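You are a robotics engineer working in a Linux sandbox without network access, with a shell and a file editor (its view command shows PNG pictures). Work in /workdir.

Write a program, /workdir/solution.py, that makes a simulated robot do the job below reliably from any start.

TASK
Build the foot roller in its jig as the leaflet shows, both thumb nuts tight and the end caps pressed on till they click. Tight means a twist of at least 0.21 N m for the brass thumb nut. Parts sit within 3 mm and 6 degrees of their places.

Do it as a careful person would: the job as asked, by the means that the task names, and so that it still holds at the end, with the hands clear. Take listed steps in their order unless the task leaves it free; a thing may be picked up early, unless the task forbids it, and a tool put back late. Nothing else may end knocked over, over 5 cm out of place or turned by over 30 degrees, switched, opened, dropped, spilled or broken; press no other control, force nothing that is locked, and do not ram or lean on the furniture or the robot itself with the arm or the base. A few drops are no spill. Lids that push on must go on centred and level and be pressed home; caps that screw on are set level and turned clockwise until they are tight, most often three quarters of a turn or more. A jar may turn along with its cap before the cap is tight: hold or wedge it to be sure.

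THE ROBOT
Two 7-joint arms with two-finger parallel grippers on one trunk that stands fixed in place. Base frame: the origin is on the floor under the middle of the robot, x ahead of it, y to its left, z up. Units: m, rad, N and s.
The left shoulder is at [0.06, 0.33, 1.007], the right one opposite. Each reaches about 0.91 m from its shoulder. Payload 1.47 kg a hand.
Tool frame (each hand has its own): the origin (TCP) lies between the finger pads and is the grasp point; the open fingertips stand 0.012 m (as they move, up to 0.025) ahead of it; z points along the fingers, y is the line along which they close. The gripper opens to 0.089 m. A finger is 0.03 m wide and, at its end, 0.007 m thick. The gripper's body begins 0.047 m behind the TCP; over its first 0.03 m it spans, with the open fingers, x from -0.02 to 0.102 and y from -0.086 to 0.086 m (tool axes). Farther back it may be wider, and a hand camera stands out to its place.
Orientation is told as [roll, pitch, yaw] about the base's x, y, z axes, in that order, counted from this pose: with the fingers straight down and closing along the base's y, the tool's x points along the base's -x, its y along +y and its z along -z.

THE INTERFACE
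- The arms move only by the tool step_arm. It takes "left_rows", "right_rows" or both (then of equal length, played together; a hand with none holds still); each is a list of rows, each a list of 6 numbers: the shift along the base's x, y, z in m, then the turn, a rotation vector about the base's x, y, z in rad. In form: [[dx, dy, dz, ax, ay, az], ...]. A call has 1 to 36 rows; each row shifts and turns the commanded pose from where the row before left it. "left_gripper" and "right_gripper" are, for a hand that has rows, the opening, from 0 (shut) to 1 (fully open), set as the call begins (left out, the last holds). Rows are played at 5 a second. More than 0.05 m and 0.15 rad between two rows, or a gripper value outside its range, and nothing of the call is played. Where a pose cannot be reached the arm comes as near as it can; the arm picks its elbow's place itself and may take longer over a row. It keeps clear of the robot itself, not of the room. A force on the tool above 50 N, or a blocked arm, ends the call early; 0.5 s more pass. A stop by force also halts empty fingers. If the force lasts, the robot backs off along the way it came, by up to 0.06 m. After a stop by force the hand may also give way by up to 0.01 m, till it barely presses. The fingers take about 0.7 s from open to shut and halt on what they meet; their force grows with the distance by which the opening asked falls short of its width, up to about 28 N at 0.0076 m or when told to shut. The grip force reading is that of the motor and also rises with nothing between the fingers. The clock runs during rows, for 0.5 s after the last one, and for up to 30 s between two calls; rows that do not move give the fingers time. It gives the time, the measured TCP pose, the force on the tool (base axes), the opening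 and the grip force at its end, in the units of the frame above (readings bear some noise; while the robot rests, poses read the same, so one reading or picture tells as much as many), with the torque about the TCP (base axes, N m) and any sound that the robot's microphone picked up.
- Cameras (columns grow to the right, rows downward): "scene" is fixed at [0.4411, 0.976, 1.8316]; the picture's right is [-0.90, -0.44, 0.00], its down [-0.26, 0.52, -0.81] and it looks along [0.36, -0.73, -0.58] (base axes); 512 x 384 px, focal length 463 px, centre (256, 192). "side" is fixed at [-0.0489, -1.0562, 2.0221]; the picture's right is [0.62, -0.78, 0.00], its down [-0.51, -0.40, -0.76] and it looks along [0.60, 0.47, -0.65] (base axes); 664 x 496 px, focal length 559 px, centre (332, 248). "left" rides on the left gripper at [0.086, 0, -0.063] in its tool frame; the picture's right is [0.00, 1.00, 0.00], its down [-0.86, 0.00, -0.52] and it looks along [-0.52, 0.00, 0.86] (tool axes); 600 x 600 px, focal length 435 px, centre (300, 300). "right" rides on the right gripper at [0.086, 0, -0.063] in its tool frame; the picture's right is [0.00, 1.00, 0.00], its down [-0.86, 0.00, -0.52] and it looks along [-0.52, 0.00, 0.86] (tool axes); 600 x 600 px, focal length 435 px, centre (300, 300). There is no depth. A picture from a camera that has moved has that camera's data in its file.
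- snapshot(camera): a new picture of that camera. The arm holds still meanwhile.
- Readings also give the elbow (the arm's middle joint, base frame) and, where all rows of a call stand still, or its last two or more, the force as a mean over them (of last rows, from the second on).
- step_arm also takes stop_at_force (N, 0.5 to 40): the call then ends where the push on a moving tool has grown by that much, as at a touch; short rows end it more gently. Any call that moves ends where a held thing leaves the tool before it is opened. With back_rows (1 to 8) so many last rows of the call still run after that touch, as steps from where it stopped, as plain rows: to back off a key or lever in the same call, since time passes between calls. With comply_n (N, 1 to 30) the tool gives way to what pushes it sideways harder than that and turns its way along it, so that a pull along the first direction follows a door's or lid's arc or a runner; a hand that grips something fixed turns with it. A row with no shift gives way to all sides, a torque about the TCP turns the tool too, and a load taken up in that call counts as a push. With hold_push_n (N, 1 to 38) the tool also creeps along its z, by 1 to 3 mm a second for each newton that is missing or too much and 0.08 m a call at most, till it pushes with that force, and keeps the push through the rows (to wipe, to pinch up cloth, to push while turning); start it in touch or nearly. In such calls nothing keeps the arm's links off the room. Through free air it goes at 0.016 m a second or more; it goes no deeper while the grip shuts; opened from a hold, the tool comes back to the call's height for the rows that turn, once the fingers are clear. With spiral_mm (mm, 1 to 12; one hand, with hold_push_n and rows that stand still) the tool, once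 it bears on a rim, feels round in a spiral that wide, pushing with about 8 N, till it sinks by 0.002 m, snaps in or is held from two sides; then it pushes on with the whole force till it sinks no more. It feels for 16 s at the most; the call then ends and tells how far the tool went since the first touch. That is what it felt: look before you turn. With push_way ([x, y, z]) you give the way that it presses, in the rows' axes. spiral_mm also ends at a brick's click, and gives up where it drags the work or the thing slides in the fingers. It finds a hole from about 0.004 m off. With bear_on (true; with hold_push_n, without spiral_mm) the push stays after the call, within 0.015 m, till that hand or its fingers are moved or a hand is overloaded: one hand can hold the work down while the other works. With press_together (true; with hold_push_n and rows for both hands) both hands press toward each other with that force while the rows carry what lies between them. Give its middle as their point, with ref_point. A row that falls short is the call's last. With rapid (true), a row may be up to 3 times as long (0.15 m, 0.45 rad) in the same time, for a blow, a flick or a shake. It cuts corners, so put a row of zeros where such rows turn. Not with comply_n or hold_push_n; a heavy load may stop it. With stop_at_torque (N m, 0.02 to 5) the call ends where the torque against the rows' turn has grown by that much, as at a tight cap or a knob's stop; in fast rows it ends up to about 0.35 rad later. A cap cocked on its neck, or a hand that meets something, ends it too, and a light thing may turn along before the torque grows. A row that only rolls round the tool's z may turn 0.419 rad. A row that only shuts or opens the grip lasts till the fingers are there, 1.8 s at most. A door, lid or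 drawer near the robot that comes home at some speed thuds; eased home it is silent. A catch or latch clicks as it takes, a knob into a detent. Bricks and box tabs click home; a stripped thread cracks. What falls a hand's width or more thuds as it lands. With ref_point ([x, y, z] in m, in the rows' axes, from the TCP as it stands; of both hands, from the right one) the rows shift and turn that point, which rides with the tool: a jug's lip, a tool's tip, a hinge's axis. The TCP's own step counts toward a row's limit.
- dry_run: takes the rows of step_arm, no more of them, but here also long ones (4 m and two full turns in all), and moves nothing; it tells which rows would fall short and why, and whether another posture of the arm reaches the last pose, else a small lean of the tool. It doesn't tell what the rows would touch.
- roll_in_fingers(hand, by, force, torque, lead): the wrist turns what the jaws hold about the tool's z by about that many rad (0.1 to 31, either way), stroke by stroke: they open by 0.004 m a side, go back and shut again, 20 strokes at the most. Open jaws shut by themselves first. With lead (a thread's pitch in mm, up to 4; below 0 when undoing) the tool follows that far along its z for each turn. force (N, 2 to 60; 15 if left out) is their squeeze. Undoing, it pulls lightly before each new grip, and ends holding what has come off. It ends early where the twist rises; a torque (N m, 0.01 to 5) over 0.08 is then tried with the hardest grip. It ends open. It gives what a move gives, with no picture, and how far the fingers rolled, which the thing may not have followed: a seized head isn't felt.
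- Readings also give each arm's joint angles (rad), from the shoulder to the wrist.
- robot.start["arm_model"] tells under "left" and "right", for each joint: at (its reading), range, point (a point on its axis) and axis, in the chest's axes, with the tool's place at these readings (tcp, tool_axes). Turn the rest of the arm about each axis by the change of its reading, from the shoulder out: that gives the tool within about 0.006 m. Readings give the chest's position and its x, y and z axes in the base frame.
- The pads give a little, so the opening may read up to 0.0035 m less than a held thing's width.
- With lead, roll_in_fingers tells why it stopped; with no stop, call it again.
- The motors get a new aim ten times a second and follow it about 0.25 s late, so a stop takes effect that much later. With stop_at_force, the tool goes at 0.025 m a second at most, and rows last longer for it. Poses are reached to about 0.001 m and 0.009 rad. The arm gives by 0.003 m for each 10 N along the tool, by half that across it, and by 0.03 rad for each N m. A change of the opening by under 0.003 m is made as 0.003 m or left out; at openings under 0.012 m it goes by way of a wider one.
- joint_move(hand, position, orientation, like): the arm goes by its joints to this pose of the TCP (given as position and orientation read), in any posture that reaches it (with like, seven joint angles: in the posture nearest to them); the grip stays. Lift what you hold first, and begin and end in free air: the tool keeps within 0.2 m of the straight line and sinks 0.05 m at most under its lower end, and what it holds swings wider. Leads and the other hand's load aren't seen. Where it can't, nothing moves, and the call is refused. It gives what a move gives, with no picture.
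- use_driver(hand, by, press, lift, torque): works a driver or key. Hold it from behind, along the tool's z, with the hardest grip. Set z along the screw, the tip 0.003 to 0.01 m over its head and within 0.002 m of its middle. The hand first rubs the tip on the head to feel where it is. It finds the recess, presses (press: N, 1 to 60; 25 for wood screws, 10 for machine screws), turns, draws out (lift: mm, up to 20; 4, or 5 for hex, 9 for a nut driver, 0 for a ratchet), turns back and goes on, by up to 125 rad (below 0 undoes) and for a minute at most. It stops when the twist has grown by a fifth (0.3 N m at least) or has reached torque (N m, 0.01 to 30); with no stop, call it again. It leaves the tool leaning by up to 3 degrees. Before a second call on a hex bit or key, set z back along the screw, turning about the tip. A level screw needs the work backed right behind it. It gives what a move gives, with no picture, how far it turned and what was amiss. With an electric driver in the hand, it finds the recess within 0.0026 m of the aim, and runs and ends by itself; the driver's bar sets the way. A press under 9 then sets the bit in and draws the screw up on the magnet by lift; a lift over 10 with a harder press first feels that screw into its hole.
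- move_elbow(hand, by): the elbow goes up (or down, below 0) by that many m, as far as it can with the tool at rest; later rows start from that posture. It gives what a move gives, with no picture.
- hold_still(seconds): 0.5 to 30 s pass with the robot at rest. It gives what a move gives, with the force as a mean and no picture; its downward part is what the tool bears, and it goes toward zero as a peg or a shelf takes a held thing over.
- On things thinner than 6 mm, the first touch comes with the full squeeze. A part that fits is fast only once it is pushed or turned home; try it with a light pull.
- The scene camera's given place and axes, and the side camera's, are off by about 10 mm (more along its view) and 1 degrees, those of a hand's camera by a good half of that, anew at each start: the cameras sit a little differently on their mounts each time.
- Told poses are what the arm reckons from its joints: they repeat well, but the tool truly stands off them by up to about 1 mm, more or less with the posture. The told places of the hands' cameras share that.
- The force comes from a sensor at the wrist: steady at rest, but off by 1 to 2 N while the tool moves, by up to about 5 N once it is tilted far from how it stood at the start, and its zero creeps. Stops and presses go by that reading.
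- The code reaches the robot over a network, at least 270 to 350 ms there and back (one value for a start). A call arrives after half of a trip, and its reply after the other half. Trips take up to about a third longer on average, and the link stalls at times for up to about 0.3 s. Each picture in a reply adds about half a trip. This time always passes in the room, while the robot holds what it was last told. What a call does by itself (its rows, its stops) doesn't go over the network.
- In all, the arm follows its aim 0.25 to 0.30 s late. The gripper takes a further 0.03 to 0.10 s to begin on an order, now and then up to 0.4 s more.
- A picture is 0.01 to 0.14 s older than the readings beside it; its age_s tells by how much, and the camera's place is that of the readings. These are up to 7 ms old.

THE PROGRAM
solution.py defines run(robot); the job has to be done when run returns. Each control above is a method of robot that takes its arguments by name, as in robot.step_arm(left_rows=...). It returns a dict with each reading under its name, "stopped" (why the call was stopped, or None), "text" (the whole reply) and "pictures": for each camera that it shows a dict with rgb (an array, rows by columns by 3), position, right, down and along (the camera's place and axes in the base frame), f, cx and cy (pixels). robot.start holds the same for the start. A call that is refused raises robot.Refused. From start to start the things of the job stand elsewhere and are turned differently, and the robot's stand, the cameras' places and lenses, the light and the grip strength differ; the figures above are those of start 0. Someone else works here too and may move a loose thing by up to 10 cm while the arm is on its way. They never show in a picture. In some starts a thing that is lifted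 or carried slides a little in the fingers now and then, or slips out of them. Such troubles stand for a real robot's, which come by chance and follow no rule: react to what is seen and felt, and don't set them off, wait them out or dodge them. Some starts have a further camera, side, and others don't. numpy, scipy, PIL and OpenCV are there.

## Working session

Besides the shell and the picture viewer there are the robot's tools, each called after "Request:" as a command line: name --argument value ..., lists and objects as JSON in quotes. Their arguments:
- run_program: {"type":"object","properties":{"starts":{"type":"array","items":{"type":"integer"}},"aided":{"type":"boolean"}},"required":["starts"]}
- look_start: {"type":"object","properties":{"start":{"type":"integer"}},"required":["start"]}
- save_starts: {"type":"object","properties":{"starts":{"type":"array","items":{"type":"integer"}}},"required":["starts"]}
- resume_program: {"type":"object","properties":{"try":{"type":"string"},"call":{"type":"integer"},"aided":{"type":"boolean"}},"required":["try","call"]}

Start 0 reads:
time_s: 0.0
left_position: [0.4168, 0.5122, 1.137]
left_orientation: [0.0, 0.0, 0.0]
left_force: [0.0, -0.2, -0.1]
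left_wrist_torque: [0.03, 0.0, 0.0]
left_width: 0.0887
left_gripper_force: 0.2
left_joint angles: [-1.503, -0.377, 0.803, 1.791, 0.269, 1.62, 2.419]
left_elbow: [0.0919, 0.254, 1.293]
right_position: [0.2678, -0.6725, 1.0887]
right_orientation: [0.002, 0.0, 0.002]
right_force: [0.1, 0.0, 0.0]
right_wrist_torque: [0.0, 0.01, 0.0]
right_width: 0.0887
right_gripper_force: 0.0
right_joint angles: [-0.658, -0.276, -0.314, 1.962, -0.084, 1.445, 2.192]
right_elbow: [0.025, -0.3231, 1.303]
chest position: [0.0, 0.0, 1.0067]
chest axes: [[1.0, 0.0004, 0.0], [-0.0004, 1.0, 0.0], [0.0, 0.0, 1.0]]
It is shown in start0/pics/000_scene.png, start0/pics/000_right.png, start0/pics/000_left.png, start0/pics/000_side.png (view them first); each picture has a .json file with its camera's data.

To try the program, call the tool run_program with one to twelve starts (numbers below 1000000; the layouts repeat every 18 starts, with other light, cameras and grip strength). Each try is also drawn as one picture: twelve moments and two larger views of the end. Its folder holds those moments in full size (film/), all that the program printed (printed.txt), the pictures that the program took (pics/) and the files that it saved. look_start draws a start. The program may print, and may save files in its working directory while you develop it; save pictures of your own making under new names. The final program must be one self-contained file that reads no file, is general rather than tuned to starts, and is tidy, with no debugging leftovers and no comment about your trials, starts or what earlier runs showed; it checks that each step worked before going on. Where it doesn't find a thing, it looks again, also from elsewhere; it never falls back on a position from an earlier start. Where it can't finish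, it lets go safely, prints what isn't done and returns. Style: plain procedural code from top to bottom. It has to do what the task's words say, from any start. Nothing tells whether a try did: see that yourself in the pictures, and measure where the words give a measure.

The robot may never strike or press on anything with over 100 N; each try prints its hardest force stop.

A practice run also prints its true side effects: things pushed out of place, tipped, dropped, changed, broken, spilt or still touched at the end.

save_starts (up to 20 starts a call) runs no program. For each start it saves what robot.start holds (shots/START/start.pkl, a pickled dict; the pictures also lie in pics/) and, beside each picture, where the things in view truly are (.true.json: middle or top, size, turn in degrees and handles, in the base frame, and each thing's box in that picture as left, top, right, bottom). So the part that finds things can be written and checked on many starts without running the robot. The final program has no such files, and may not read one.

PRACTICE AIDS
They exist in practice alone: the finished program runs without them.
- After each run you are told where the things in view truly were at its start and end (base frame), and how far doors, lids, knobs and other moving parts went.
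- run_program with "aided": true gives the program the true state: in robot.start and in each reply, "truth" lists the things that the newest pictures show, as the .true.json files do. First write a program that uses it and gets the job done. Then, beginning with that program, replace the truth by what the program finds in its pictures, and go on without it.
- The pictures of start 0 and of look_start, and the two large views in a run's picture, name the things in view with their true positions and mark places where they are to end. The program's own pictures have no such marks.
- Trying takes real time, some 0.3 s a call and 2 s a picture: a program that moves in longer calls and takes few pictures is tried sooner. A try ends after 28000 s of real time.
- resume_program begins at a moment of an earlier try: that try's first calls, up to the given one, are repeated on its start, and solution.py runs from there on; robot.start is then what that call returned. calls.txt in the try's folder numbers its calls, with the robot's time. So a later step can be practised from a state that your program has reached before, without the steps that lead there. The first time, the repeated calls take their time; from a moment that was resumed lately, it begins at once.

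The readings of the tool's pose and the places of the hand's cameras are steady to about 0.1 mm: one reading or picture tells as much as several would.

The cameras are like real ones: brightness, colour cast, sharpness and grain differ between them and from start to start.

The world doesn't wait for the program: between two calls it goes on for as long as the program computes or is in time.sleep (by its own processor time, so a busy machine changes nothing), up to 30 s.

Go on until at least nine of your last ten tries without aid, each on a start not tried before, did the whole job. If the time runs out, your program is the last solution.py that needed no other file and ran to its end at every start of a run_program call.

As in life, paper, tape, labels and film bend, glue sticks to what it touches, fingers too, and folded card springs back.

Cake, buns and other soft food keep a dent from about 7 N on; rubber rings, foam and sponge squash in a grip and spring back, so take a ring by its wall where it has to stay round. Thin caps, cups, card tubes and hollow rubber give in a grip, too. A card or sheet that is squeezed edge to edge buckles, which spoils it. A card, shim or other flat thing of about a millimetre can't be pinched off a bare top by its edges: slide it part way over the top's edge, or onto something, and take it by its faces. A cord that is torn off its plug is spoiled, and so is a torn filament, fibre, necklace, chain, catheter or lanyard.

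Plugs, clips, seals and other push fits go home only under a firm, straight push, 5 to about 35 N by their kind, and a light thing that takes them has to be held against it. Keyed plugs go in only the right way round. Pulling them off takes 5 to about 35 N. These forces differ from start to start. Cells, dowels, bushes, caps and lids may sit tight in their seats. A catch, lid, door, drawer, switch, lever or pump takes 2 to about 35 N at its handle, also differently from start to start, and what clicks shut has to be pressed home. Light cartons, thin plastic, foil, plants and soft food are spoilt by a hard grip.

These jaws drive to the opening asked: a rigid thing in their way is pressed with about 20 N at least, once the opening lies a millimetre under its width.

```bash
cd /workdir; ls -laR . | head -50; cat start0/pics/*.json; nproc; python3 -V; free -g
```

```text
.:
total 16
drwxr-xr-x  4 agent agent 4096 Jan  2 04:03 .
drwxr-xr-x 22 root  root  4096 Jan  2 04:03 ..
drwxr-xr-x  2 agent agent 4096 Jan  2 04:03 pics
drwxr-xr-x  3 agent agent 4096 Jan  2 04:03 start0

./pics:
total 8
drwxr-xr-x 2 agent agent 4096 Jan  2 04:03 .
drwxr-xr-x 4 agent agent 4096 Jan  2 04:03 ..

./start0:
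total 12
drwxr-xr-x 3 agent agent 4096 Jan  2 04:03 .
drwxr-xr-x 4 agent agent 4096 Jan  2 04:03 ..
drwxr-xr-x 2 agent agent 4096 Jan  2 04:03 pics

./start0/pics:
total 1920
drwxr-xr-x 2 agent agent   4096 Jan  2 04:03 .
drwxr-xr-x 3 agent agent   4096 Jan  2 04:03 ..
-rw-r--r-- 1 agent agent    195 Jan  1  1970 000_left.json
-rw-r--r-- 1 agent agent 474576 Jan  1  1970 000_left.png
-rw-r--r-- 1 agent agent    195 Jan  1  1970 000_right.json
-rw-r--r-- 1 agent agent 527998 Jan  1  1970 000_right.png
-rw-r--r-- 1 agent agent    196 Jan  1  1970 000_scene.json
-rw-r--r-- 1 agent agent 369268 Jan  1  1970 000_scene.png
-rw-r--r-- 1 agent agent    197 Jan  1  1970 000_side.json
-rw-r--r-- 1 agent agent 564186 Jan  1  1970 000_side.png
{"position": [0.3313, 0.5133, 1.2011], "right": [-0.0011, 1.0, 0.0001], "down": [0.8563, 0.0009, 0.5165], "along": [0.5165, 0.0006, -0.8563], "f": 435.0, "cx": 300.0, "cy": 300.0, "age_s": 0.044}{"position": [0.1807, -0.6727, 1.153], "right": [-0.0017, 1.0, 0.0017], "down": [0.8559, 0.0006, 0.5171], "along": [0.5171, 0.0023, -0.8559], "f": 435.0, "cx": 300.0, "cy": 300.0, "age_s": 0.054}{"position": [0.4411, 0.976, 1.8316], "right": [-0.8975, -0.441, 0.0], "down": [-0.2561, 0.5211, -0.8142], "along": [0.359, -0.7307, -0.5806], "f": 462.7, "cx": 256.0, "cy": 192.0, "age_s": 0.112}{"position": [-0.0489, -1.0562, 2.0221], "right": [0.6227, -0.7825, 0.0], "down": [-0.507, -0.4035, -0.7617], "along": [0.596, 0.4743, -0.648], "f": 559.4, "cx": 332.0, "cy": 248.0, "age_s": 0.094}2
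Python 3.13.15
               total        used        free      shared  buff/cache   available
Mem:               3           0           3           0           0           3
Swap:              0           0           0
```

View /workdir/start0/pics/000_scene.png

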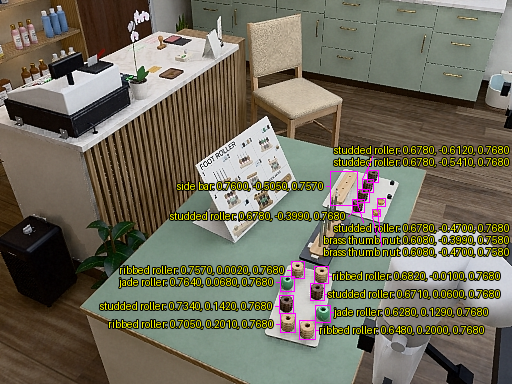

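View /workdir/start0/pics/000_right.png

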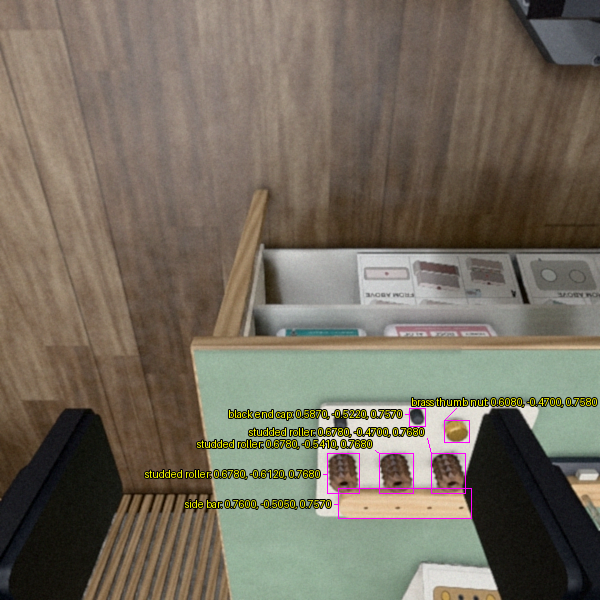

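View /workdir/start0/pics/000_left.png

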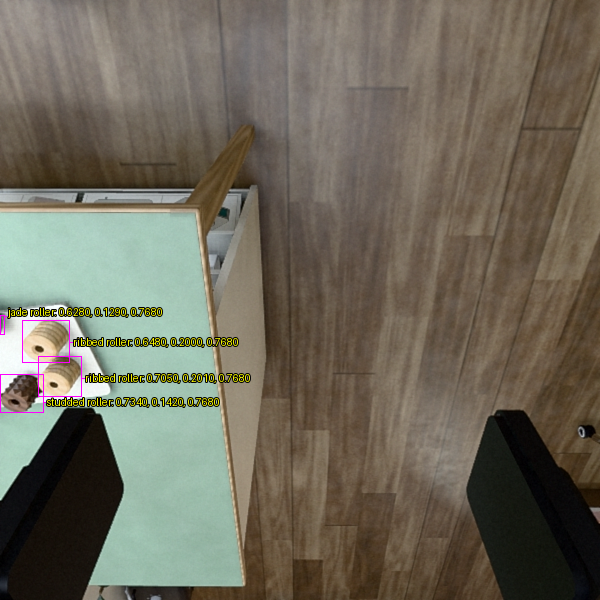

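View /workdir/start0/pics/000_side.png

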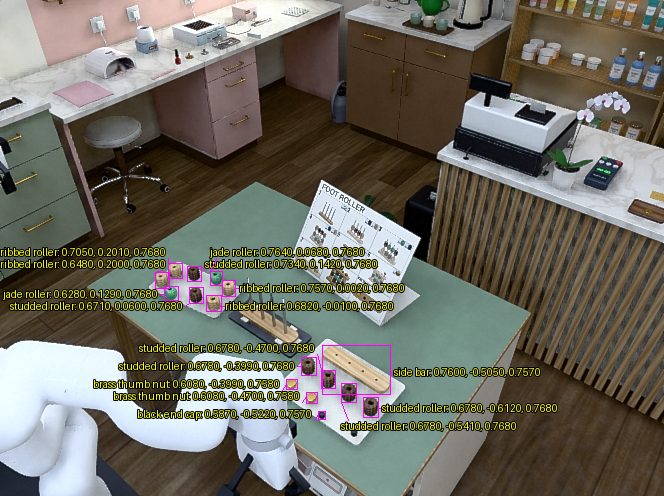

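Request:
save_starts --starts '[0,1,2,3,4,5,6,7,8,9,10,11,12,13,14,15,16,17]'

```text
shots/0: start.pkl, pics/000_scene.true.json, pics/000_right.true.json, pics/000_left.true.json, pics/000_side.true.json
shots/1: start.pkl, pics/000_scene.true.json, pics/000_right.true.json, pics/000_left.true.json, pics/000_side.true.json
shots/2: start.pkl, pics/000_scene.true.json, pics/000_right.true.json, pics/000_left.true.json, pics/000_side.true.json
shots/3: start.pkl, pics/000_scene.true.json, pics/000_right.true.json, pics/000_left.true.json, pics/000_side.true.json
shots/4: start.pkl, pics/000_scene.true.json, pics/000_right.true.json, pics/000_left.true.json, pics/000_side.true.json
shots/5: start.pkl, pics/000_scene.true.json, pics/000_right.true.json, pics/000_left.true.json, pics/000_side.true.json
shots/6: start.pkl, pics/000_scene.true.json, pics/000_right.true.json, pics/000_left.true.json, pics/000_side.true.json
shots/7: start.pkl, pics/000_scene.true.json, pics/000_right.true.json, pics/000_left.true.json, pics/000_side.true.json
shots/8: start.pkl, pics/000_scene.true.json, pics/000_right.true.json, pics/000_left.true.json, pics/000_side.true.json
shots/9: start.pkl, pics/000_scene.true.json, pics/000_right.true.json, pics/000_left.true.json, pics/000_side.true.json
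shots/10: start.pkl, pics/000_scene.true.json, pics/000_right.true.json, pics/000_left.true.json, pics/000_side.true.json
shots/11: start.pkl, pics/000_scene.true.json, pics/000_right.true.json, pics/000_left.true.json, pics/000_side.true.json
shots/12: start.pkl, pics/000_scene.true.json, pics/000_right.true.json, pics/000_left.true.json, pics/000_side.true.json
shots/13: start.pkl, pics/000_scene.true.json, pics/000_right.true.json, pics/000_left.true.json, pics/000_side.true.json
shots/14: start.pkl, pics/000_scene.true.json, pics/000_right.true.json, pics/000_left.true.json, pics/000_side.true.json
shots/15: start.pkl, pics/000_scene.true.json, pics/000_right.true.json, pics/000_left.true.json, pics/000_side.true.json
shots/16: start.pkl, pics/000_scene.true.json, pics/000_right.true.json, pics/000_left.true.json, pics/000_side.true.json
shots/17: start.pkl, pics/000_scene.true.json, pics/000_right.true.json, pics/000_left.true.json, pics/000_side.true.json
```

Request:
look_start --start 1

```text
time_s: 0.0
left_position: [0.4151, 0.5155, 1.0849]
left_orientation: [0.005, -0.004, -0.007]
left_force: [-0.1, 0.0, 0.1]
left_wrist_torque: [0.0, 0.0, 0.0]
left_width: 0.0888
left_gripper_force: 0.0
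left_joint angles: [-1.068, -0.311, 0.494, 1.979, 0.145, 1.433, 2.52]
left_elbow: [0.0601, 0.278, 1.3]
right_position: [0.2709, -0.6713, 1.0546]
right_orientation: [-0.002, -0.002, 0.001]
right_force: [-0.1, 0.1, -0.1]
right_wrist_torque: [-0.01, -0.01, 0.0]
right_width: 0.0888
right_gripper_force: 0.0
right_joint angles: [-0.693, -0.281, -0.283, 2.066, -0.079, 1.342, 2.192]
right_elbow: [0.026, -0.3199, 1.3029]
chest position: [-0.0001, -0.0, 1.0071]
chest axes: [[1.0, 0.0004, 0.0], [-0.0004, 1.0, 0.0], [0.0, 0.0, 1.0]]
pictures: runs/002_start1/pics/000_scene.png, runs/002_start1/pics/000_right.png, runs/002_start1/pics/000_left.png, runs/002_start1/pics/000_side.png
```

```bash
cd /workdir; cat shots/0/pics/000_side.true.json; echo; ls shots/0/pics; python3 -c "
import pickle
s=pickle.load(open('shots/0/start.pkl','rb'))
for k,v in s.items():
    if k=='pictures':
        for c,p in v.items(): print(c,{a:(b.shape if hasattr(b,'shape') else b) for a,b in p.items()})
    else: print(k,repr(v))
"; pip list 2>/dev/null
```

```text
{"time_s": 0.0, "things": [{"name": "ribbed roller", "centre": [0.648, 0.2, 0.768], "size": [0.04, 0.038, 0.038], "yaw": -81.0, "tilt": 0, "foot_top_z": [0.749, 0.787], "box": [155, 272, 169, 288]}, {"name": "studded roller", "centre": [0.734, 0.142, 0.768], "size": [0.04, 0.038, 0.038], "yaw": -81.0, "tilt": 0, "foot_top_z": [0.749, 0.787], "box": [187, 266, 201, 281]}, {"name": "studded roller", "centre": [0.678, -0.541, 0.768], "size": [0.04, 0.038, 0.038], "yaw": -90.0, "tilt": 0, "foot_top_z": [0.749, 0.787], "box": [341, 383, 356, 402]}, {"name": "ribbed roller", "centre": [0.682, -0.01, 0.768], "size": [0.04, 0.038, 0.038], "yaw": -81.0, "tilt": 0, "foot_top_z": [0.749, 0.787], "box": [206, 295, 221, 311]}, {"name": "studded roller", "centre":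 [0.678, -0.399, 0.768], "size": [0.04, 0.038, 0.038], "yaw": -90.0, "tilt": 0, "foot_top_z": [0.749, 0.787], "box": [301, 357, 316, 375]}, {"name": "jade roller", "centre": [0.628, 0.129, 0.768], "size": [0.04, 0.038, 0.038], "yaw": -135.0, "tilt": 0, "foot_top_z": [0.749, 0.787], "box": [164, 286, 178, 300]}, {"name": "jade roller", "centre": [0.764, 0.068, 0.768], "size": [0.04, 0.038, 0.038], "yaw": -168.0, "tilt": 0, "foot_top_z": [0.749, 0.787], "box": [210, 271, 222, 285]}, {"name": "studded roller", "centre": [0.678, -0.612, 0.768], "size": [0.04, 0.038, 0.038], "yaw": -90.0, "tilt": 0, "foot_top_z": [0.749, 0.787], "box": [363, 397, 378, 417]}, {"name": "ribbed roller", "centre": [0.705, 0.201, 0.768], "size": [0.04, 0.038, 0.038], "yaw": 94.0, "tilt": 0, "foot_top_z": [0.749, 0.787], "box": [168, 263, 182, 278]}, {"name": "studded roller", "centre": [0.678, -0.47, 0.768], "size": [0.04, 0.038, 0.038], "yaw": -90.0, "tilt": 0, "foot_top_z": [0.749, 0.787], "box": [321, 370, 335, 388]}, {"name": "studded roller", "centre": [0.671, 0.06, 0.768], "size": [0.04, 0.038, 0.038], "yaw": -81.0, "tilt": 0, "foot_top_z": [0.749, 0.787], "box": [189, 287, 203, 303]}, {"name": "ribbed roller", "centre": [0.757, 0.002, 0.768], "size": [0.04, 0.038, 0.038], "yaw": -81.0, "tilt": 0, "foot_top_z": [0.749, 0.787], "box": [222, 280, 235, 296]}, {"name": "side bar", "centre": [0.76, -0.505, 0.757], "size": [0.215, 0.05, 0.016], "yaw": -90.0, "tilt": 0, "foot_top_z": [0.749, 0.765], "box": [322, 345, 390, 394]}, {"name": "brass thumb nut", "centre": [0.608, -0.399, 0.758], "size": [0.028, 0.027, 0.019], "yaw": 90.0, "tilt": 0, "foot_top_z": [0.749, 0.768], "box": [286, 379, 297, 389]}, {"name": "black end cap", "centre": [0.587, -0.522, 0.757], "size": [0.018, 0.018, 0.016], "yaw":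 134.0, "tilt": 0, "foot_top_z": [0.749, 0.764], "box": [318, 411, 325, 419]}, {"name": "brass thumb nut", "centre": [0.608, -0.47, 0.758], "size": [0.028, 0.027, 0.019], "yaw": 90.0, "tilt": 0, "foot_top_z": [0.749, 0.768], "box": [306, 392, 317, 403]}]}
000_left.json
000_left.png
000_left.true.json
000_right.json
000_right.png
000_right.true.json
000_scene.json
000_scene.png
000_scene.true.json
000_side.json
000_side.png
000_side.true.json
stopped None
text 'time_s: 0.0\nleft_position: [0.4168, 0.5122, 1.137]\nleft_orientation: [0.0, 0.0, 0.0]\nleft_force: [0.0, -0.2, -0.1]\nleft_wrist_torque: [0.03, 0.0, 0.0]\nleft_width: 0.0887\nleft_gripper_force: 0.2\nleft_joint angles: [-1.503, -0.377, 0.803, 1.791, 0.269, 1.62, 2.419]\nleft_elbow: [0.0919, 0.254, 1.293]\nright_position: [0.2678, -0.6725, 1.0887]\nright_orientation: [0.002, 0.0, 0.002]\nright_force: [0.1, 0.0, 0.0]\nright_wrist_torque: [0.0, 0.01, 0.0]\nright_width: 0.0887\nright_gripper_force: 0.0\nright_joint angles: [-0.658, -0.276, -0.314, 1.962, -0.084, 1.445, 2.192]\nright_elbow: [0.025, -0.3231, 1.303]\nchest position: [0.0, 0.0, 1.0067]\nchest axes: [[1.0, 0.0004, 0.0], [-0.0004, 1.0, 0.0], [0.0, 0.0, 1.0]]'
time_s 0.0
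left_position [0.4168, 0.5122, 1.137]
left_orientation [0.0, 0.0, 0.0]
left_force [0.0, -0.2, -0.1]
left_wrist_torque [0.03, 0.0, 0.0]
left_width 0.0887
left_gripper_force 0.2
left_joint angles [-1.503, -0.377, 0.803, 1.791, 0.269, 1.62, 2.419]
left_elbow [0.0919, 0.254, 1.293]
right_position [0.2678, -0.6725, 1.0887]
right_orientation [0.002, 0.0, 0.002]
right_force [0.1, 0.0, 0.0]
right_wrist_torque [0.0, 0.01, 0.0]
right_width 0.0887
right_gripper_force 0.0
right_joint angles [-0.658, -0.276, -0.314, 1.962, -0.084, 1.445, 2.192]
right_elbow [0.025, -0.3231, 1.303]
chest position [0.0, 0.0, 1.0067]
chest axes [[1.0, 0.0004, 0.0], [-0.0004, 1.0, 0.0], [0.0, 0.0, 1.0]]
scene {'position': (3,), 'right': (3,), 'down': (3,), 'along': (3,), 'f': 462.7, 'cx': 256.0, 'cy': 192.0, 'age_s': 0.112, 'rgb': (384, 512, 3)}
right {'position': (3,), 'right': (3,), 'down': (3,), 'along': (3,), 'f': 435.0, 'cx': 300.0, 'cy': 300.0, 'age_s': 0.054, 'rgb': (600, 600, 3)}
left {'position': (3,), 'right': (3,), 'down': (3,), 'along': (3,), 'f': 435.0, 'cx': 300.0, 'cy': 300.0, 'age_s': 0.044, 'rgb': (600, 600, 3)}
side {'position': (3,), 'right': (3,), 'down': (3,), 'along': (3,), 'f': 559.4, 'cx': 332.0, 'cy': 248.0, 'age_s': 0.094, 'rgb': (496, 664, 3)}
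arm_model {'left': {'at': [-1.50186, -0.37769, 0.80198, 1.78984, 0.26843, 1.61967, 2.4185], 'range': [[-3.05433, 3.05433], [-2.02458, 2.05949], [-3.05433, 3.05433], [-0.05236, 3.15905], [-3.05433, 3.05433], [-1.65806, 3.10669], [-3.05433, 3.05433]], 'point': [[0.06, 0.33, 0.0], [0.06, 0.33, 0.0], [0.0526, 0.2222, 0.2724], [0.0925, 0.2535, 0.2858], [0.3599, 0.4621, 0.377], [0.3599, 0.4621, 0.377], [0.4169, 0.5123, 0.2799]], 'axis': [[0.0, 0.0, -1.0], [-0.9976, 0.0688, 0.0], [0.0254, 0.3679, -0.9295], [-0.6476, 0.7144, 0.265], [-0.7489, -0.661, -0.0482], [-0.6618, 0.7497, 0.0001], [0.0005, 0.0003, 1.0]], 'slides': [False, False, False, False, False, False, False], 'tcp': [0.4168, 0.5123, 0.1301], 'tool_axes': [[-1.0, 0.0, 0.0005], [0.0, 1.0, -0.0003], [-0.0005, -0.0003, -1.0]]}, 'right': {'at': [-0.65712, -0.27646, -0.31346, 1.96158, -0.0843, 1.44478, 2.19196], 'range': [[-3.05433, 3.05433], [-2.02458, 2.05949], [-3.05433, 3.05433], [-0.05236, 3.15905], [-3.05433, 3.05433], [-1.65806, 3.10669], [-3.05433, 3.05433]], 'point': [[0.06, -0.33, 0.0], [0.06, -0.33, 0.0], [-0.0033, -0.2812, 0.2819], [0.0249, -0.3233, 0.2955], [0.2232, -0.6112, 0.3288], [0.2232, -0.6112, 0.3288], [0.2675, -0.6728, 0.2317]], 'axis': [[0.0, 0.0, 1.0], [0.6109, 0.7917, 0.0], [-0.216, 0.1667, 0.9621], [0.816, 0.572, 0.0841], [0.5781, -0.8061, -0.1265], [0.8127, 0.5827, 0.0007], [0.0001, 0.001, -1.0]], 'slides': [False, False, False, False, False, False, False], 'tcp': [0.2675, -0.6727, 0.0819], 'tool_axes': [[-1.0, -0.0008, -0.0001], [-0.0008, 1.0, 0.001], [0.0001, 0.001, -1.0]]}}
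```

```bash
cd /workdir; mkdir -p tmp; python3 -c "
import pickle,numpy as np,cv2
ims=[]
for i in range(18):
    s=pickle.load(open(f'shots/{i}/start.pkl','rb'))
    print(i,list(s['pictures']),s['left_position'],s['right_position'],s['chest position'], s['pictures']['scene']['position'])
    im=s['pictures']['scene']['rgb'][:,:,::-1].copy()
    cv2.putText(im,str(i),(5,25),0,1,(0,255,255),2)
    ims.append(im)
for k in range(2):
    cv2.imwrite(f'tmp/m{k}.png',np.vstack([np.hstack(ims[9*k+3*r:9*k+3*r+3]) for r in range(3)]))
"
```

```text
0 ['scene', 'right', 'left', 'side'] [0.4168, 0.5122, 1.137] [0.2678, -0.6725, 1.0887] [0.0, 0.0, 1.0067] [0.4411 0.976  1.8316]
1 ['scene', 'right', 'left', 'side'] [0.4151, 0.5155, 1.0849] [0.2709, -0.6713, 1.0546] [-0.0001, -0.0, 1.0071] [ 0.5794 -1.7357  1.6933]
2 ['scene', 'right', 'left', 'side'] [0.3811, 0.0894, 1.1084] [0.3677, -0.28, 1.1042] [0.0, 0.0002, 1.0069] [-0.1941 -1.2051  1.3276]
3 ['scene', 'right', 'left', 'side'] [0.409, 0.5263, 1.0708] [0.3649, -0.2845, 1.0894] [-0.0001, 0.0, 1.0072] [0.3541 1.4668 1.3625]
4 ['scene', 'right', 'left', 'side'] [0.3882, 0.049, 1.0823] [0.3462, -0.3074, 1.1164] [-0.0, 0.0001, 1.0069] [0.4069 1.224  1.8138]
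5 ['scene', 'right', 'left', 'side'] [0.3512, 0.6046, 1.1168] [0.436, -0.1559, 1.0547] [0.0001, -0.0, 1.007] [-0.2981  1.5976  1.5327]
6 ['scene', 'right', 'left', 'side'] [0.4091, 0.2168, 1.0732] [0.3622, -0.15, 1.1342] [0.0001, 0.0001, 1.0071] [0.1073 1.7433 1.5638]
7 ['scene', 'right', 'left', 'side'] [0.3709, 0.1254, 1.0775] [0.3197, -0.2249, 1.1381] [0.0, -0.0001, 1.0069] [0.1012 0.7089 1.3828]
8 ['scene', 'right', 'left', 'side'] [0.4828, 0.6255, 1.0348] [0.3123, -0.6407, 1.1247] [-0.0001, 0.0001, 1.0069] [-0.107  -1.3161  1.3794]
9 ['scene', 'right', 'left', 'side'] [0.3846, 0.0755, 1.1193] [0.259, -0.6773, 1.0657] [-0.0001, -0.0001, 1.0069] [0.5537 0.9105 1.6915]
10 ['scene', 'right', 'left', 'side'] [0.4078, 0.2192, 1.0287] [0.4223, -0.189, 1.0511] [-0.0001, 0.0001, 1.007] [ 0.1386 -1.4502  2.1516]
11 ['scene', 'right', 'left', 'side'] [0.4623, 0.0228, 1.1338] [0.3806, -0.2623, 1.092] [-0.0001, -0.0001, 1.007] [-0.208  -1.402   2.0531]
12 ['scene', 'right', 'left', 'side'] [0.3777, 0.5728, 1.0813] [0.3842, -0.258, 1.1037] [0.0002, -0.0001, 1.0069] [0.4579 1.2348 1.3173]
13 ['scene', 'right', 'left', 'side'] [0.3793, 0.0944, 1.0965] [0.4145, -0.2062, 1.0591] [-0.0, -0.0, 1.0071] [ 0.1299 -0.8352  1.3272]
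14 ['scene', 'right', 'left', 'side'] [0.3764, 0.1075, 1.0808] [0.3591, -0.2918, 1.124] [0.0001, 0.0, 1.007] [0.3389 1.5302 2.2405]
15 ['scene', 'right', 'left', 'side'] [0.3643, 0.1437, 1.1321] [0.3356, -0.6206, 1.1249] [0.0002, 0.0, 1.007] [-0.0127  0.6264  1.2341]
16 ['scene', 'right', 'left', 'side'] [0.3795, 0.0973, 1.1156] [0.403, -0.3509, 1.0573] [-0.0001, 0.0, 1.007] [-0.0718  0.6107  1.9248]
17 ['scene', 'right', 'left', 'side'] [0.3797, 0.0986, 1.1125] [0.3388, -0.1969, 1.1251] [0.0003, -0.0, 1.0069] [0.1438 0.6856 1.4219]
```

View /workdir/tmp/m0.png

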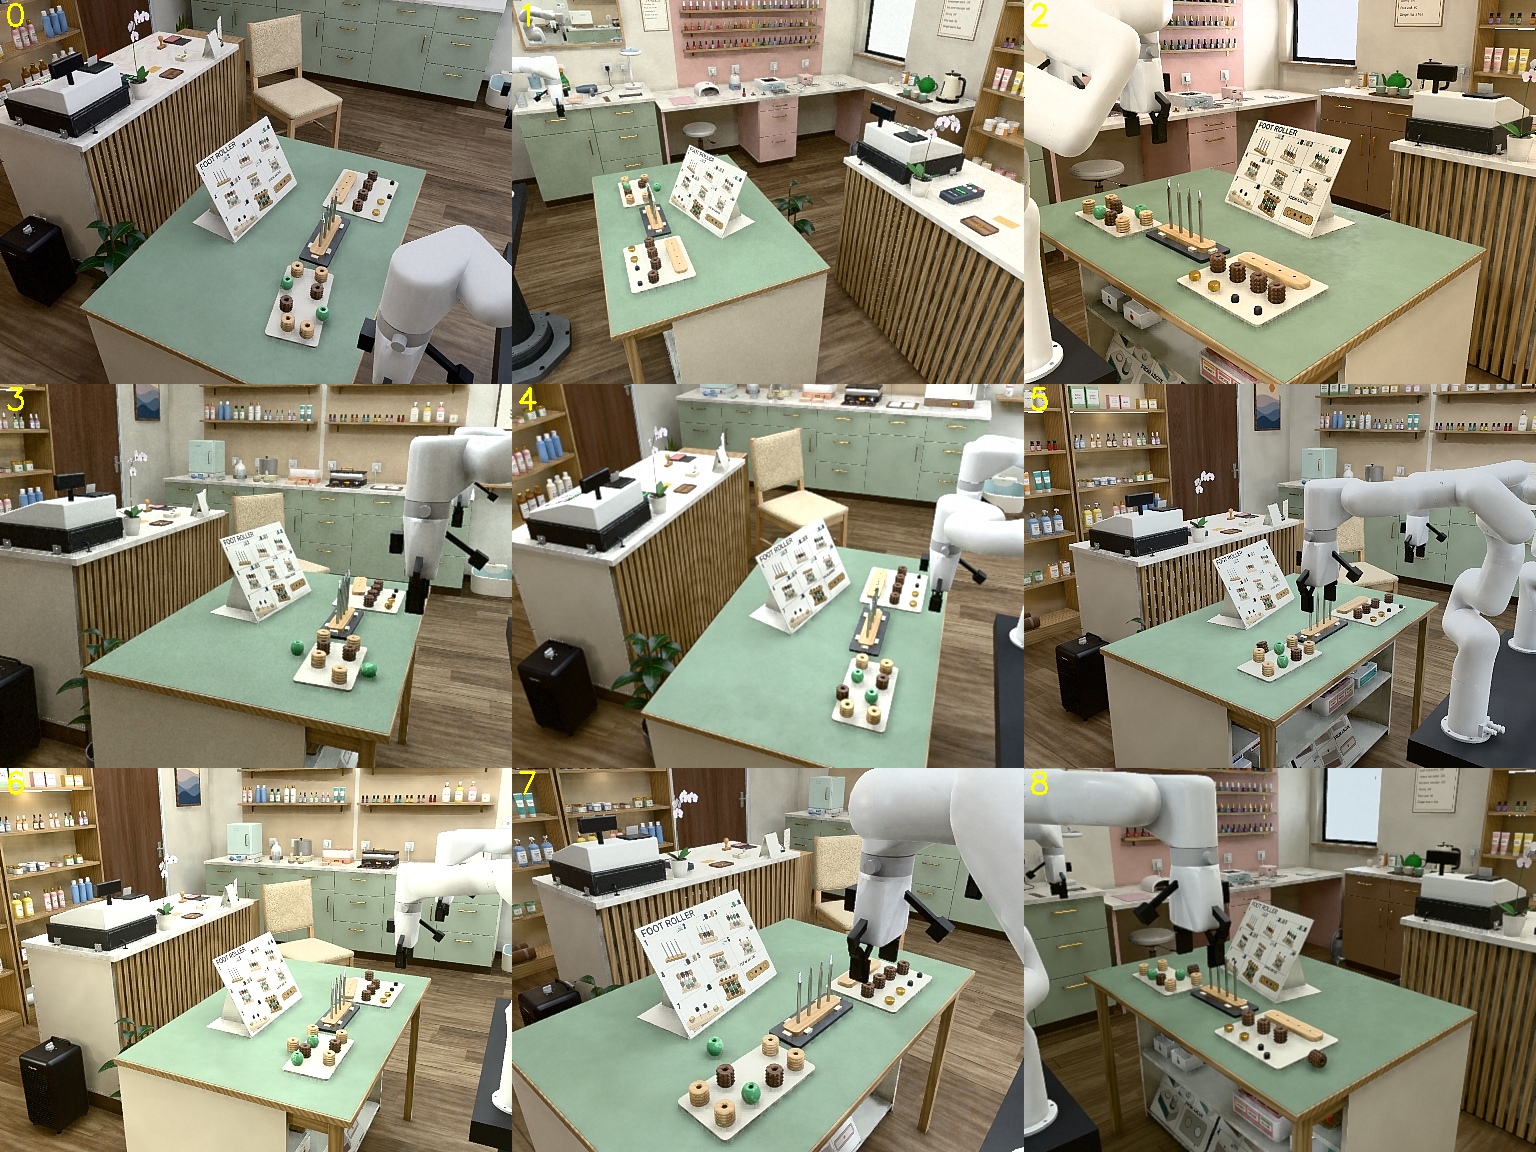

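View /workdir/tmp/m1.png

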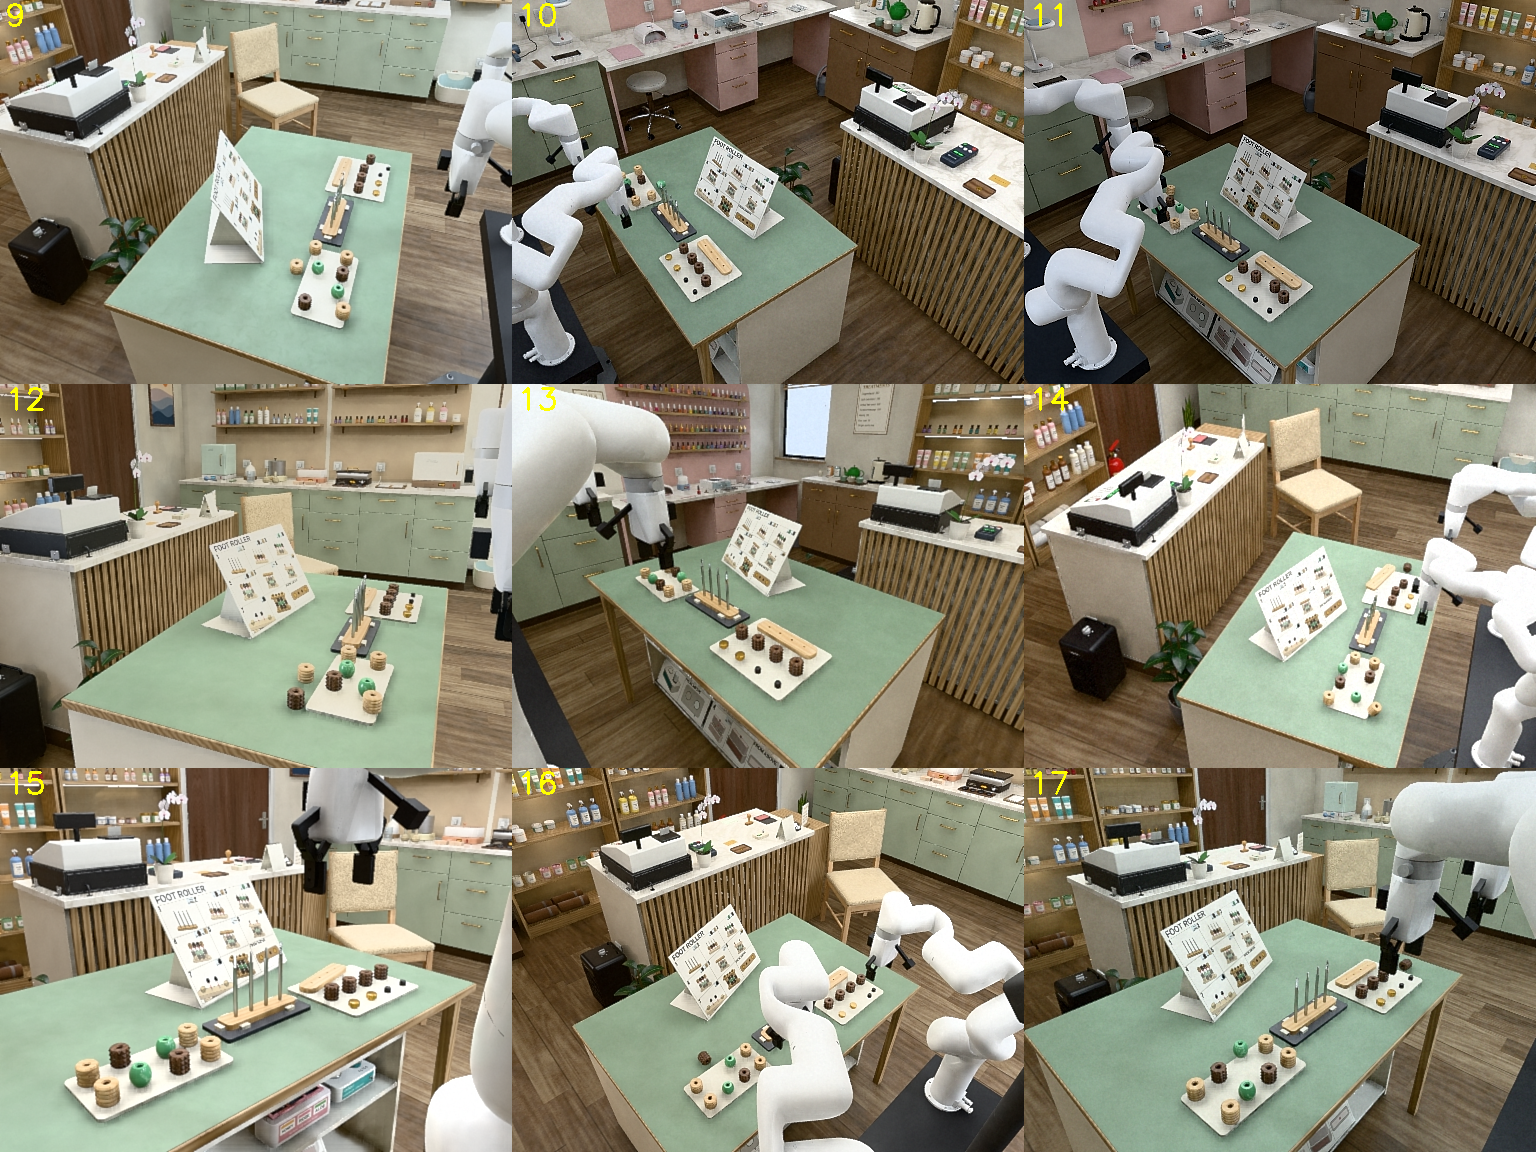

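```bash
cd /workdir; cat > tmp/truth.py <<'E'
import json,glob
def truth(i):
    T={}
    for f in sorted(glob.glob(f'/workdir/shots/{i}/pics/*.true.json')):
        for t in json.load(open(f))['things']:
            T[(t['name'],tuple(t['centre']))]=t
    return [T[k] for k in sorted(T)]
if __name__=='__main__':
    from collections import Counter
    for i in range(18):
        T=truth(i)
        print(i,dict(Counter(t['name'] for t in T)))
        print('   ',{(t['name'],tuple(t['size']),tuple(t['foot_top_z'])) for t in T})
E
python3 tmp/truth.py
```

```text
0 {'black end cap': 1, 'brass thumb nut': 2, 'jade roller': 2, 'ribbed roller': 4, 'side bar': 1, 'studded roller': 6}
    {('ribbed roller', (0.04, 0.038, 0.038), (0.749, 0.787)), ('brass thumb nut', (0.028, 0.027, 0.019), (0.749, 0.768)), ('studded roller', (0.04, 0.038, 0.038), (0.749, 0.787)), ('jade roller', (0.04, 0.038, 0.038), (0.749, 0.787)), ('side bar', (0.215, 0.05, 0.016), (0.749, 0.765)), ('black end cap', (0.018, 0.018, 0.016), (0.749, 0.764))}
1 {'black end cap': 1, 'brass thumb nut': 2, 'jade roller': 2, 'ribbed roller': 4, 'side bar': 1, 'studded roller': 6}
    {('jade roller', (0.04, 0.038, 0.038), (0.74, 0.778)), ('brass thumb nut', (0.028, 0.027, 0.019), (0.749, 0.768)), ('ribbed roller', (0.04, 0.038, 0.038), (0.749, 0.787)), ('studded roller', (0.04, 0.038, 0.038), (0.749, 0.787)), ('jade roller', (0.04, 0.038, 0.038), (0.749, 0.787)), ('side bar', (0.215, 0.05, 0.016), (0.749, 0.765)), ('black end cap', (0.018, 0.018, 0.016), (0.749, 0.764))}
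2 {'black end cap': 1, 'brass thumb nut': 2, 'jade roller': 2, 'ribbed roller': 4, 'side bar': 1, 'studded roller': 6}
    {('ribbed roller', (0.04, 0.038, 0.038), (0.749, 0.787)), ('brass thumb nut', (0.028, 0.027, 0.019), (0.749, 0.768)), ('studded roller', (0.04, 0.038, 0.038), (0.749, 0.787)), ('jade roller', (0.04, 0.038, 0.038), (0.749, 0.787)), ('side bar', (0.215, 0.05, 0.016), (0.749, 0.765)), ('black end cap', (0.018, 0.018, 0.016), (0.749, 0.764))}
3 {'black end cap': 1, 'brass thumb nut': 2, 'jade roller': 2, 'ribbed roller': 4, 'side bar': 1, 'studded roller': 6}
    {('jade roller', (0.04, 0.038, 0.038), (0.74, 0.778)), ('brass thumb nut', (0.028, 0.027, 0.019), (0.749, 0.768)), ('jade roller', (0.04, 0.038, 0.038), (0.732, 0.786)), ('ribbed roller', (0.04, 0.038, 0.038), (0.749, 0.787)), ('studded roller', (0.04, 0.038, 0.038), (0.749, 0.787)), ('side bar', (0.215, 0.05, 0.016), (0.749, 0.765)), ('black end cap', (0.018, 0.018, 0.016), (0.749, 0.764))}
4 {'black end cap': 1, 'brass thumb nut': 2, 'jade roller': 2, 'ribbed roller': 4, 'side bar': 1, 'studded roller': 6}
    {('ribbed roller', (0.04, 0.038, 0.038), (0.749, 0.787)), ('brass thumb nut', (0.028, 0.027, 0.019), (0.749, 0.768)), ('studded roller', (0.04, 0.038, 0.038), (0.749, 0.787)), ('jade roller', (0.04, 0.038, 0.038), (0.749, 0.787)), ('side bar', (0.215, 0.05, 0.016), (0.749, 0.765)), ('black end cap', (0.018, 0.018, 0.016), (0.749, 0.764))}
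5 {'black end cap': 1, 'brass thumb nut': 2, 'jade roller': 2, 'ribbed roller': 4, 'side bar': 1, 'studded roller': 6}
    {('ribbed roller', (0.04, 0.038, 0.038), (0.749, 0.787)), ('brass thumb nut', (0.028, 0.027, 0.019), (0.749, 0.768)), ('studded roller', (0.04, 0.038, 0.038), (0.749, 0.787)), ('jade roller', (0.04, 0.038, 0.038), (0.749, 0.787)), ('side bar', (0.215, 0.05, 0.016), (0.749, 0.765)), ('black end cap', (0.018, 0.018, 0.016), (0.749, 0.764)), ('studded roller', (0.04, 0.038, 0.038), (0.738, 0.788))}
6 {'black end cap': 1, 'brass thumb nut': 2, 'jade roller': 2, 'ribbed roller': 4, 'side bar': 1, 'studded roller': 6}
    {('ribbed roller', (0.04, 0.038, 0.038), (0.749, 0.787)), ('brass thumb nut', (0.028, 0.027, 0.019), (0.749, 0.768)), ('studded roller', (0.04, 0.038, 0.038), (0.749, 0.787)), ('jade roller', (0.04, 0.038, 0.038), (0.749, 0.787)), ('side bar', (0.215, 0.05, 0.016), (0.749, 0.765)), ('black end cap', (0.018, 0.018, 0.016), (0.749, 0.764)), ('ribbed roller', (0.04, 0.038, 0.038), (0.74, 0.778))}
7 {'black end cap': 1, 'brass thumb nut': 2, 'jade roller': 2, 'ribbed roller': 4, 'side bar': 1, 'studded roller': 6}
    {('jade roller', (0.04, 0.038, 0.038), (0.74, 0.778)), ('brass thumb nut', (0.028, 0.027, 0.019), (0.749, 0.768)), ('ribbed roller', (0.04, 0.038, 0.038), (0.749, 0.787)), ('studded roller', (0.04, 0.038, 0.038), (0.749, 0.787)), ('jade roller', (0.04, 0.038, 0.038), (0.749, 0.787)), ('side bar', (0.215, 0.05, 0.016), (0.749, 0.765)), ('black end cap', (0.018, 0.018, 0.016), (0.749, 0.764))}
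8 {'black end cap': 1, 'brass thumb nut': 2, 'jade roller': 2, 'ribbed roller': 4, 'side bar': 1, 'studded roller': 6}
    {('studded roller', (0.04, 0.038, 0.038), (0.734, 0.784)), ('ribbed roller', (0.04, 0.038, 0.038), (0.749, 0.787)), ('brass thumb nut', (0.028, 0.027, 0.019), (0.749, 0.768)), ('studded roller', (0.04, 0.038, 0.038), (0.749, 0.787)), ('jade roller', (0.04, 0.038, 0.038), (0.749, 0.787)), ('side bar', (0.215, 0.05, 0.016), (0.749, 0.765)), ('black end cap', (0.018, 0.018, 0.016), (0.749, 0.764)), ('studded roller', (0.04, 0.038, 0.038), (0.74, 0.778))}
9 {'black end cap': 1, 'brass thumb nut': 2, 'jade roller': 2, 'ribbed roller': 4, 'side bar': 1, 'studded roller': 6}
    {('ribbed roller', (0.04, 0.038, 0.038), (0.749, 0.787)), ('brass thumb nut', (0.028, 0.027, 0.019), (0.749, 0.768)), ('studded roller', (0.04, 0.038, 0.038), (0.749, 0.787)), ('jade roller', (0.04, 0.038, 0.038), (0.749, 0.787)), ('side bar', (0.215, 0.05, 0.016), (0.749, 0.765)), ('black end cap', (0.018, 0.018, 0.016), (0.749, 0.764)), ('ribbed roller', (0.04, 0.038, 0.038), (0.74, 0.778))}
10 {'black end cap': 1, 'brass thumb nut': 2, 'jade roller': 2, 'ribbed roller': 4, 'side bar': 1, 'studded roller': 6}
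    {('ribbed roller', (0.04, 0.038, 0.038), (0.749, 0.787)), ('brass thumb nut', (0.028, 0.027, 0.019), (0.749, 0.768)), ('jade roller', (0.04, 0.038, 0.038), (0.732, 0.786)), ('studded roller', (0.04, 0.038, 0.038), (0.749, 0.787)), ('jade roller', (0.04, 0.038, 0.038), (0.749, 0.787)), ('side bar', (0.215, 0.05, 0.016), (0.749, 0.765)), ('black end cap', (0.018, 0.018, 0.016), (0.749, 0.764))}
11 {'black end cap': 1, 'brass thumb nut': 2, 'jade roller': 2, 'ribbed roller': 4, 'side bar': 1, 'studded roller': 6}
    {('ribbed roller', (0.04, 0.038, 0.038), (0.738, 0.788)), ('ribbed roller', (0.04, 0.038, 0.038), (0.749, 0.787)), ('brass thumb nut', (0.028, 0.027, 0.019), (0.749, 0.768)), ('studded roller', (0.04, 0.038, 0.038), (0.749, 0.787)), ('jade roller', (0.04, 0.038, 0.038), (0.749, 0.787)), ('side bar', (0.215, 0.05, 0.016), (0.749, 0.765)), ('black end cap', (0.018, 0.018, 0.016), (0.749, 0.764))}
12 {'black end cap': 1, 'brass thumb nut': 2, 'jade roller': 2, 'ribbed roller': 4, 'side bar': 1, 'studded roller': 6}
    {('ribbed roller', (0.04, 0.038, 0.038), (0.749, 0.787)), ('brass thumb nut', (0.028, 0.027, 0.019), (0.749, 0.768)), ('studded roller', (0.04, 0.038, 0.038), (0.749, 0.787)), ('jade roller', (0.04, 0.038, 0.038), (0.749, 0.787)), ('side bar', (0.215, 0.05, 0.016), (0.749, 0.765)), ('black end cap', (0.018, 0.018, 0.016), (0.749, 0.764)), ('ribbed roller', (0.04, 0.038, 0.038), (0.74, 0.778)), ('studded roller', (0.04, 0.038, 0.038), (0.74, 0.778))}
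13 {'black end cap': 1, 'brass thumb nut': 2, 'jade roller': 2, 'ribbed roller': 4, 'side bar': 1, 'studded roller': 6}
    {('ribbed roller', (0.04, 0.038, 0.038), (0.749, 0.787)), ('brass thumb nut', (0.028, 0.027, 0.019), (0.749, 0.768)), ('studded roller', (0.04, 0.038, 0.038), (0.749, 0.787)), ('jade roller', (0.04, 0.038, 0.038), (0.749, 0.787)), ('side bar', (0.215, 0.05, 0.016), (0.749, 0.765)), ('black end cap', (0.018, 0.018, 0.016), (0.749, 0.764))}
14 {'black end cap': 1, 'brass thumb nut': 2, 'jade roller': 2, 'ribbed roller': 4, 'side bar': 1, 'studded roller': 6}
    {('studded roller', (0.04, 0.038, 0.038), (0.734, 0.784)), ('ribbed roller', (0.04, 0.038, 0.038), (0.749, 0.787)), ('brass thumb nut', (0.028, 0.027, 0.019), (0.749, 0.768)), ('studded roller', (0.04, 0.038, 0.038), (0.749, 0.787)), ('jade roller', (0.04, 0.038, 0.038), (0.749, 0.787)), ('side bar', (0.215, 0.05, 0.016), (0.749, 0.765)), ('ribbed roller', (0.04, 0.038, 0.038), (0.738, 0.789)), ('black end cap', (0.018, 0.018, 0.016), (0.749, 0.764))}
15 {'black end cap': 1, 'brass thumb nut': 2, 'jade roller': 2, 'ribbed roller': 4, 'side bar': 1, 'studded roller': 6}
    {('ribbed roller', (0.04, 0.038, 0.038), (0.749, 0.787)), ('brass thumb nut', (0.028, 0.027, 0.019), (0.749, 0.768)), ('studded roller', (0.04, 0.038, 0.038), (0.749, 0.787)), ('jade roller', (0.04, 0.038, 0.038), (0.749, 0.787)), ('side bar', (0.215, 0.05, 0.016), (0.749, 0.765)), ('black end cap', (0.018, 0.018, 0.016), (0.749, 0.764))}
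16 {'black end cap': 1, 'brass thumb nut': 2, 'jade roller': 2, 'ribbed roller': 4, 'side bar': 1, 'studded roller': 6}
    {('ribbed roller', (0.04, 0.038, 0.038), (0.749, 0.787)), ('brass thumb nut', (0.028, 0.027, 0.019), (0.749, 0.768)), ('studded roller', (0.04, 0.038, 0.038), (0.749, 0.787)), ('jade roller', (0.04, 0.038, 0.038), (0.749, 0.787)), ('side bar', (0.215, 0.05, 0.016), (0.749, 0.765)), ('black end cap', (0.018, 0.018, 0.016), (0.749, 0.764)), ('studded roller', (0.04, 0.038, 0.038), (0.732, 0.786))}
17 {'black end cap': 1, 'brass thumb nut': 2, 'jade roller': 2, 'ribbed roller': 4, 'side bar': 1, 'studded roller': 6}
    {('ribbed roller', (0.04, 0.038, 0.038), (0.749, 0.787)), ('brass thumb nut', (0.028, 0.027, 0.019), (0.749, 0.768)), ('studded roller', (0.04, 0.038, 0.038), (0.749, 0.787)), ('jade roller', (0.04, 0.038, 0.038), (0.749, 0.787)), ('side bar', (0.215, 0.05, 0.016), (0.749, 0.765)), ('black end cap', (0.018, 0.018, 0.016), (0.749, 0.764)), ('studded roller', (0.04, 0.038, 0.038), (0.732, 0.786))}
```

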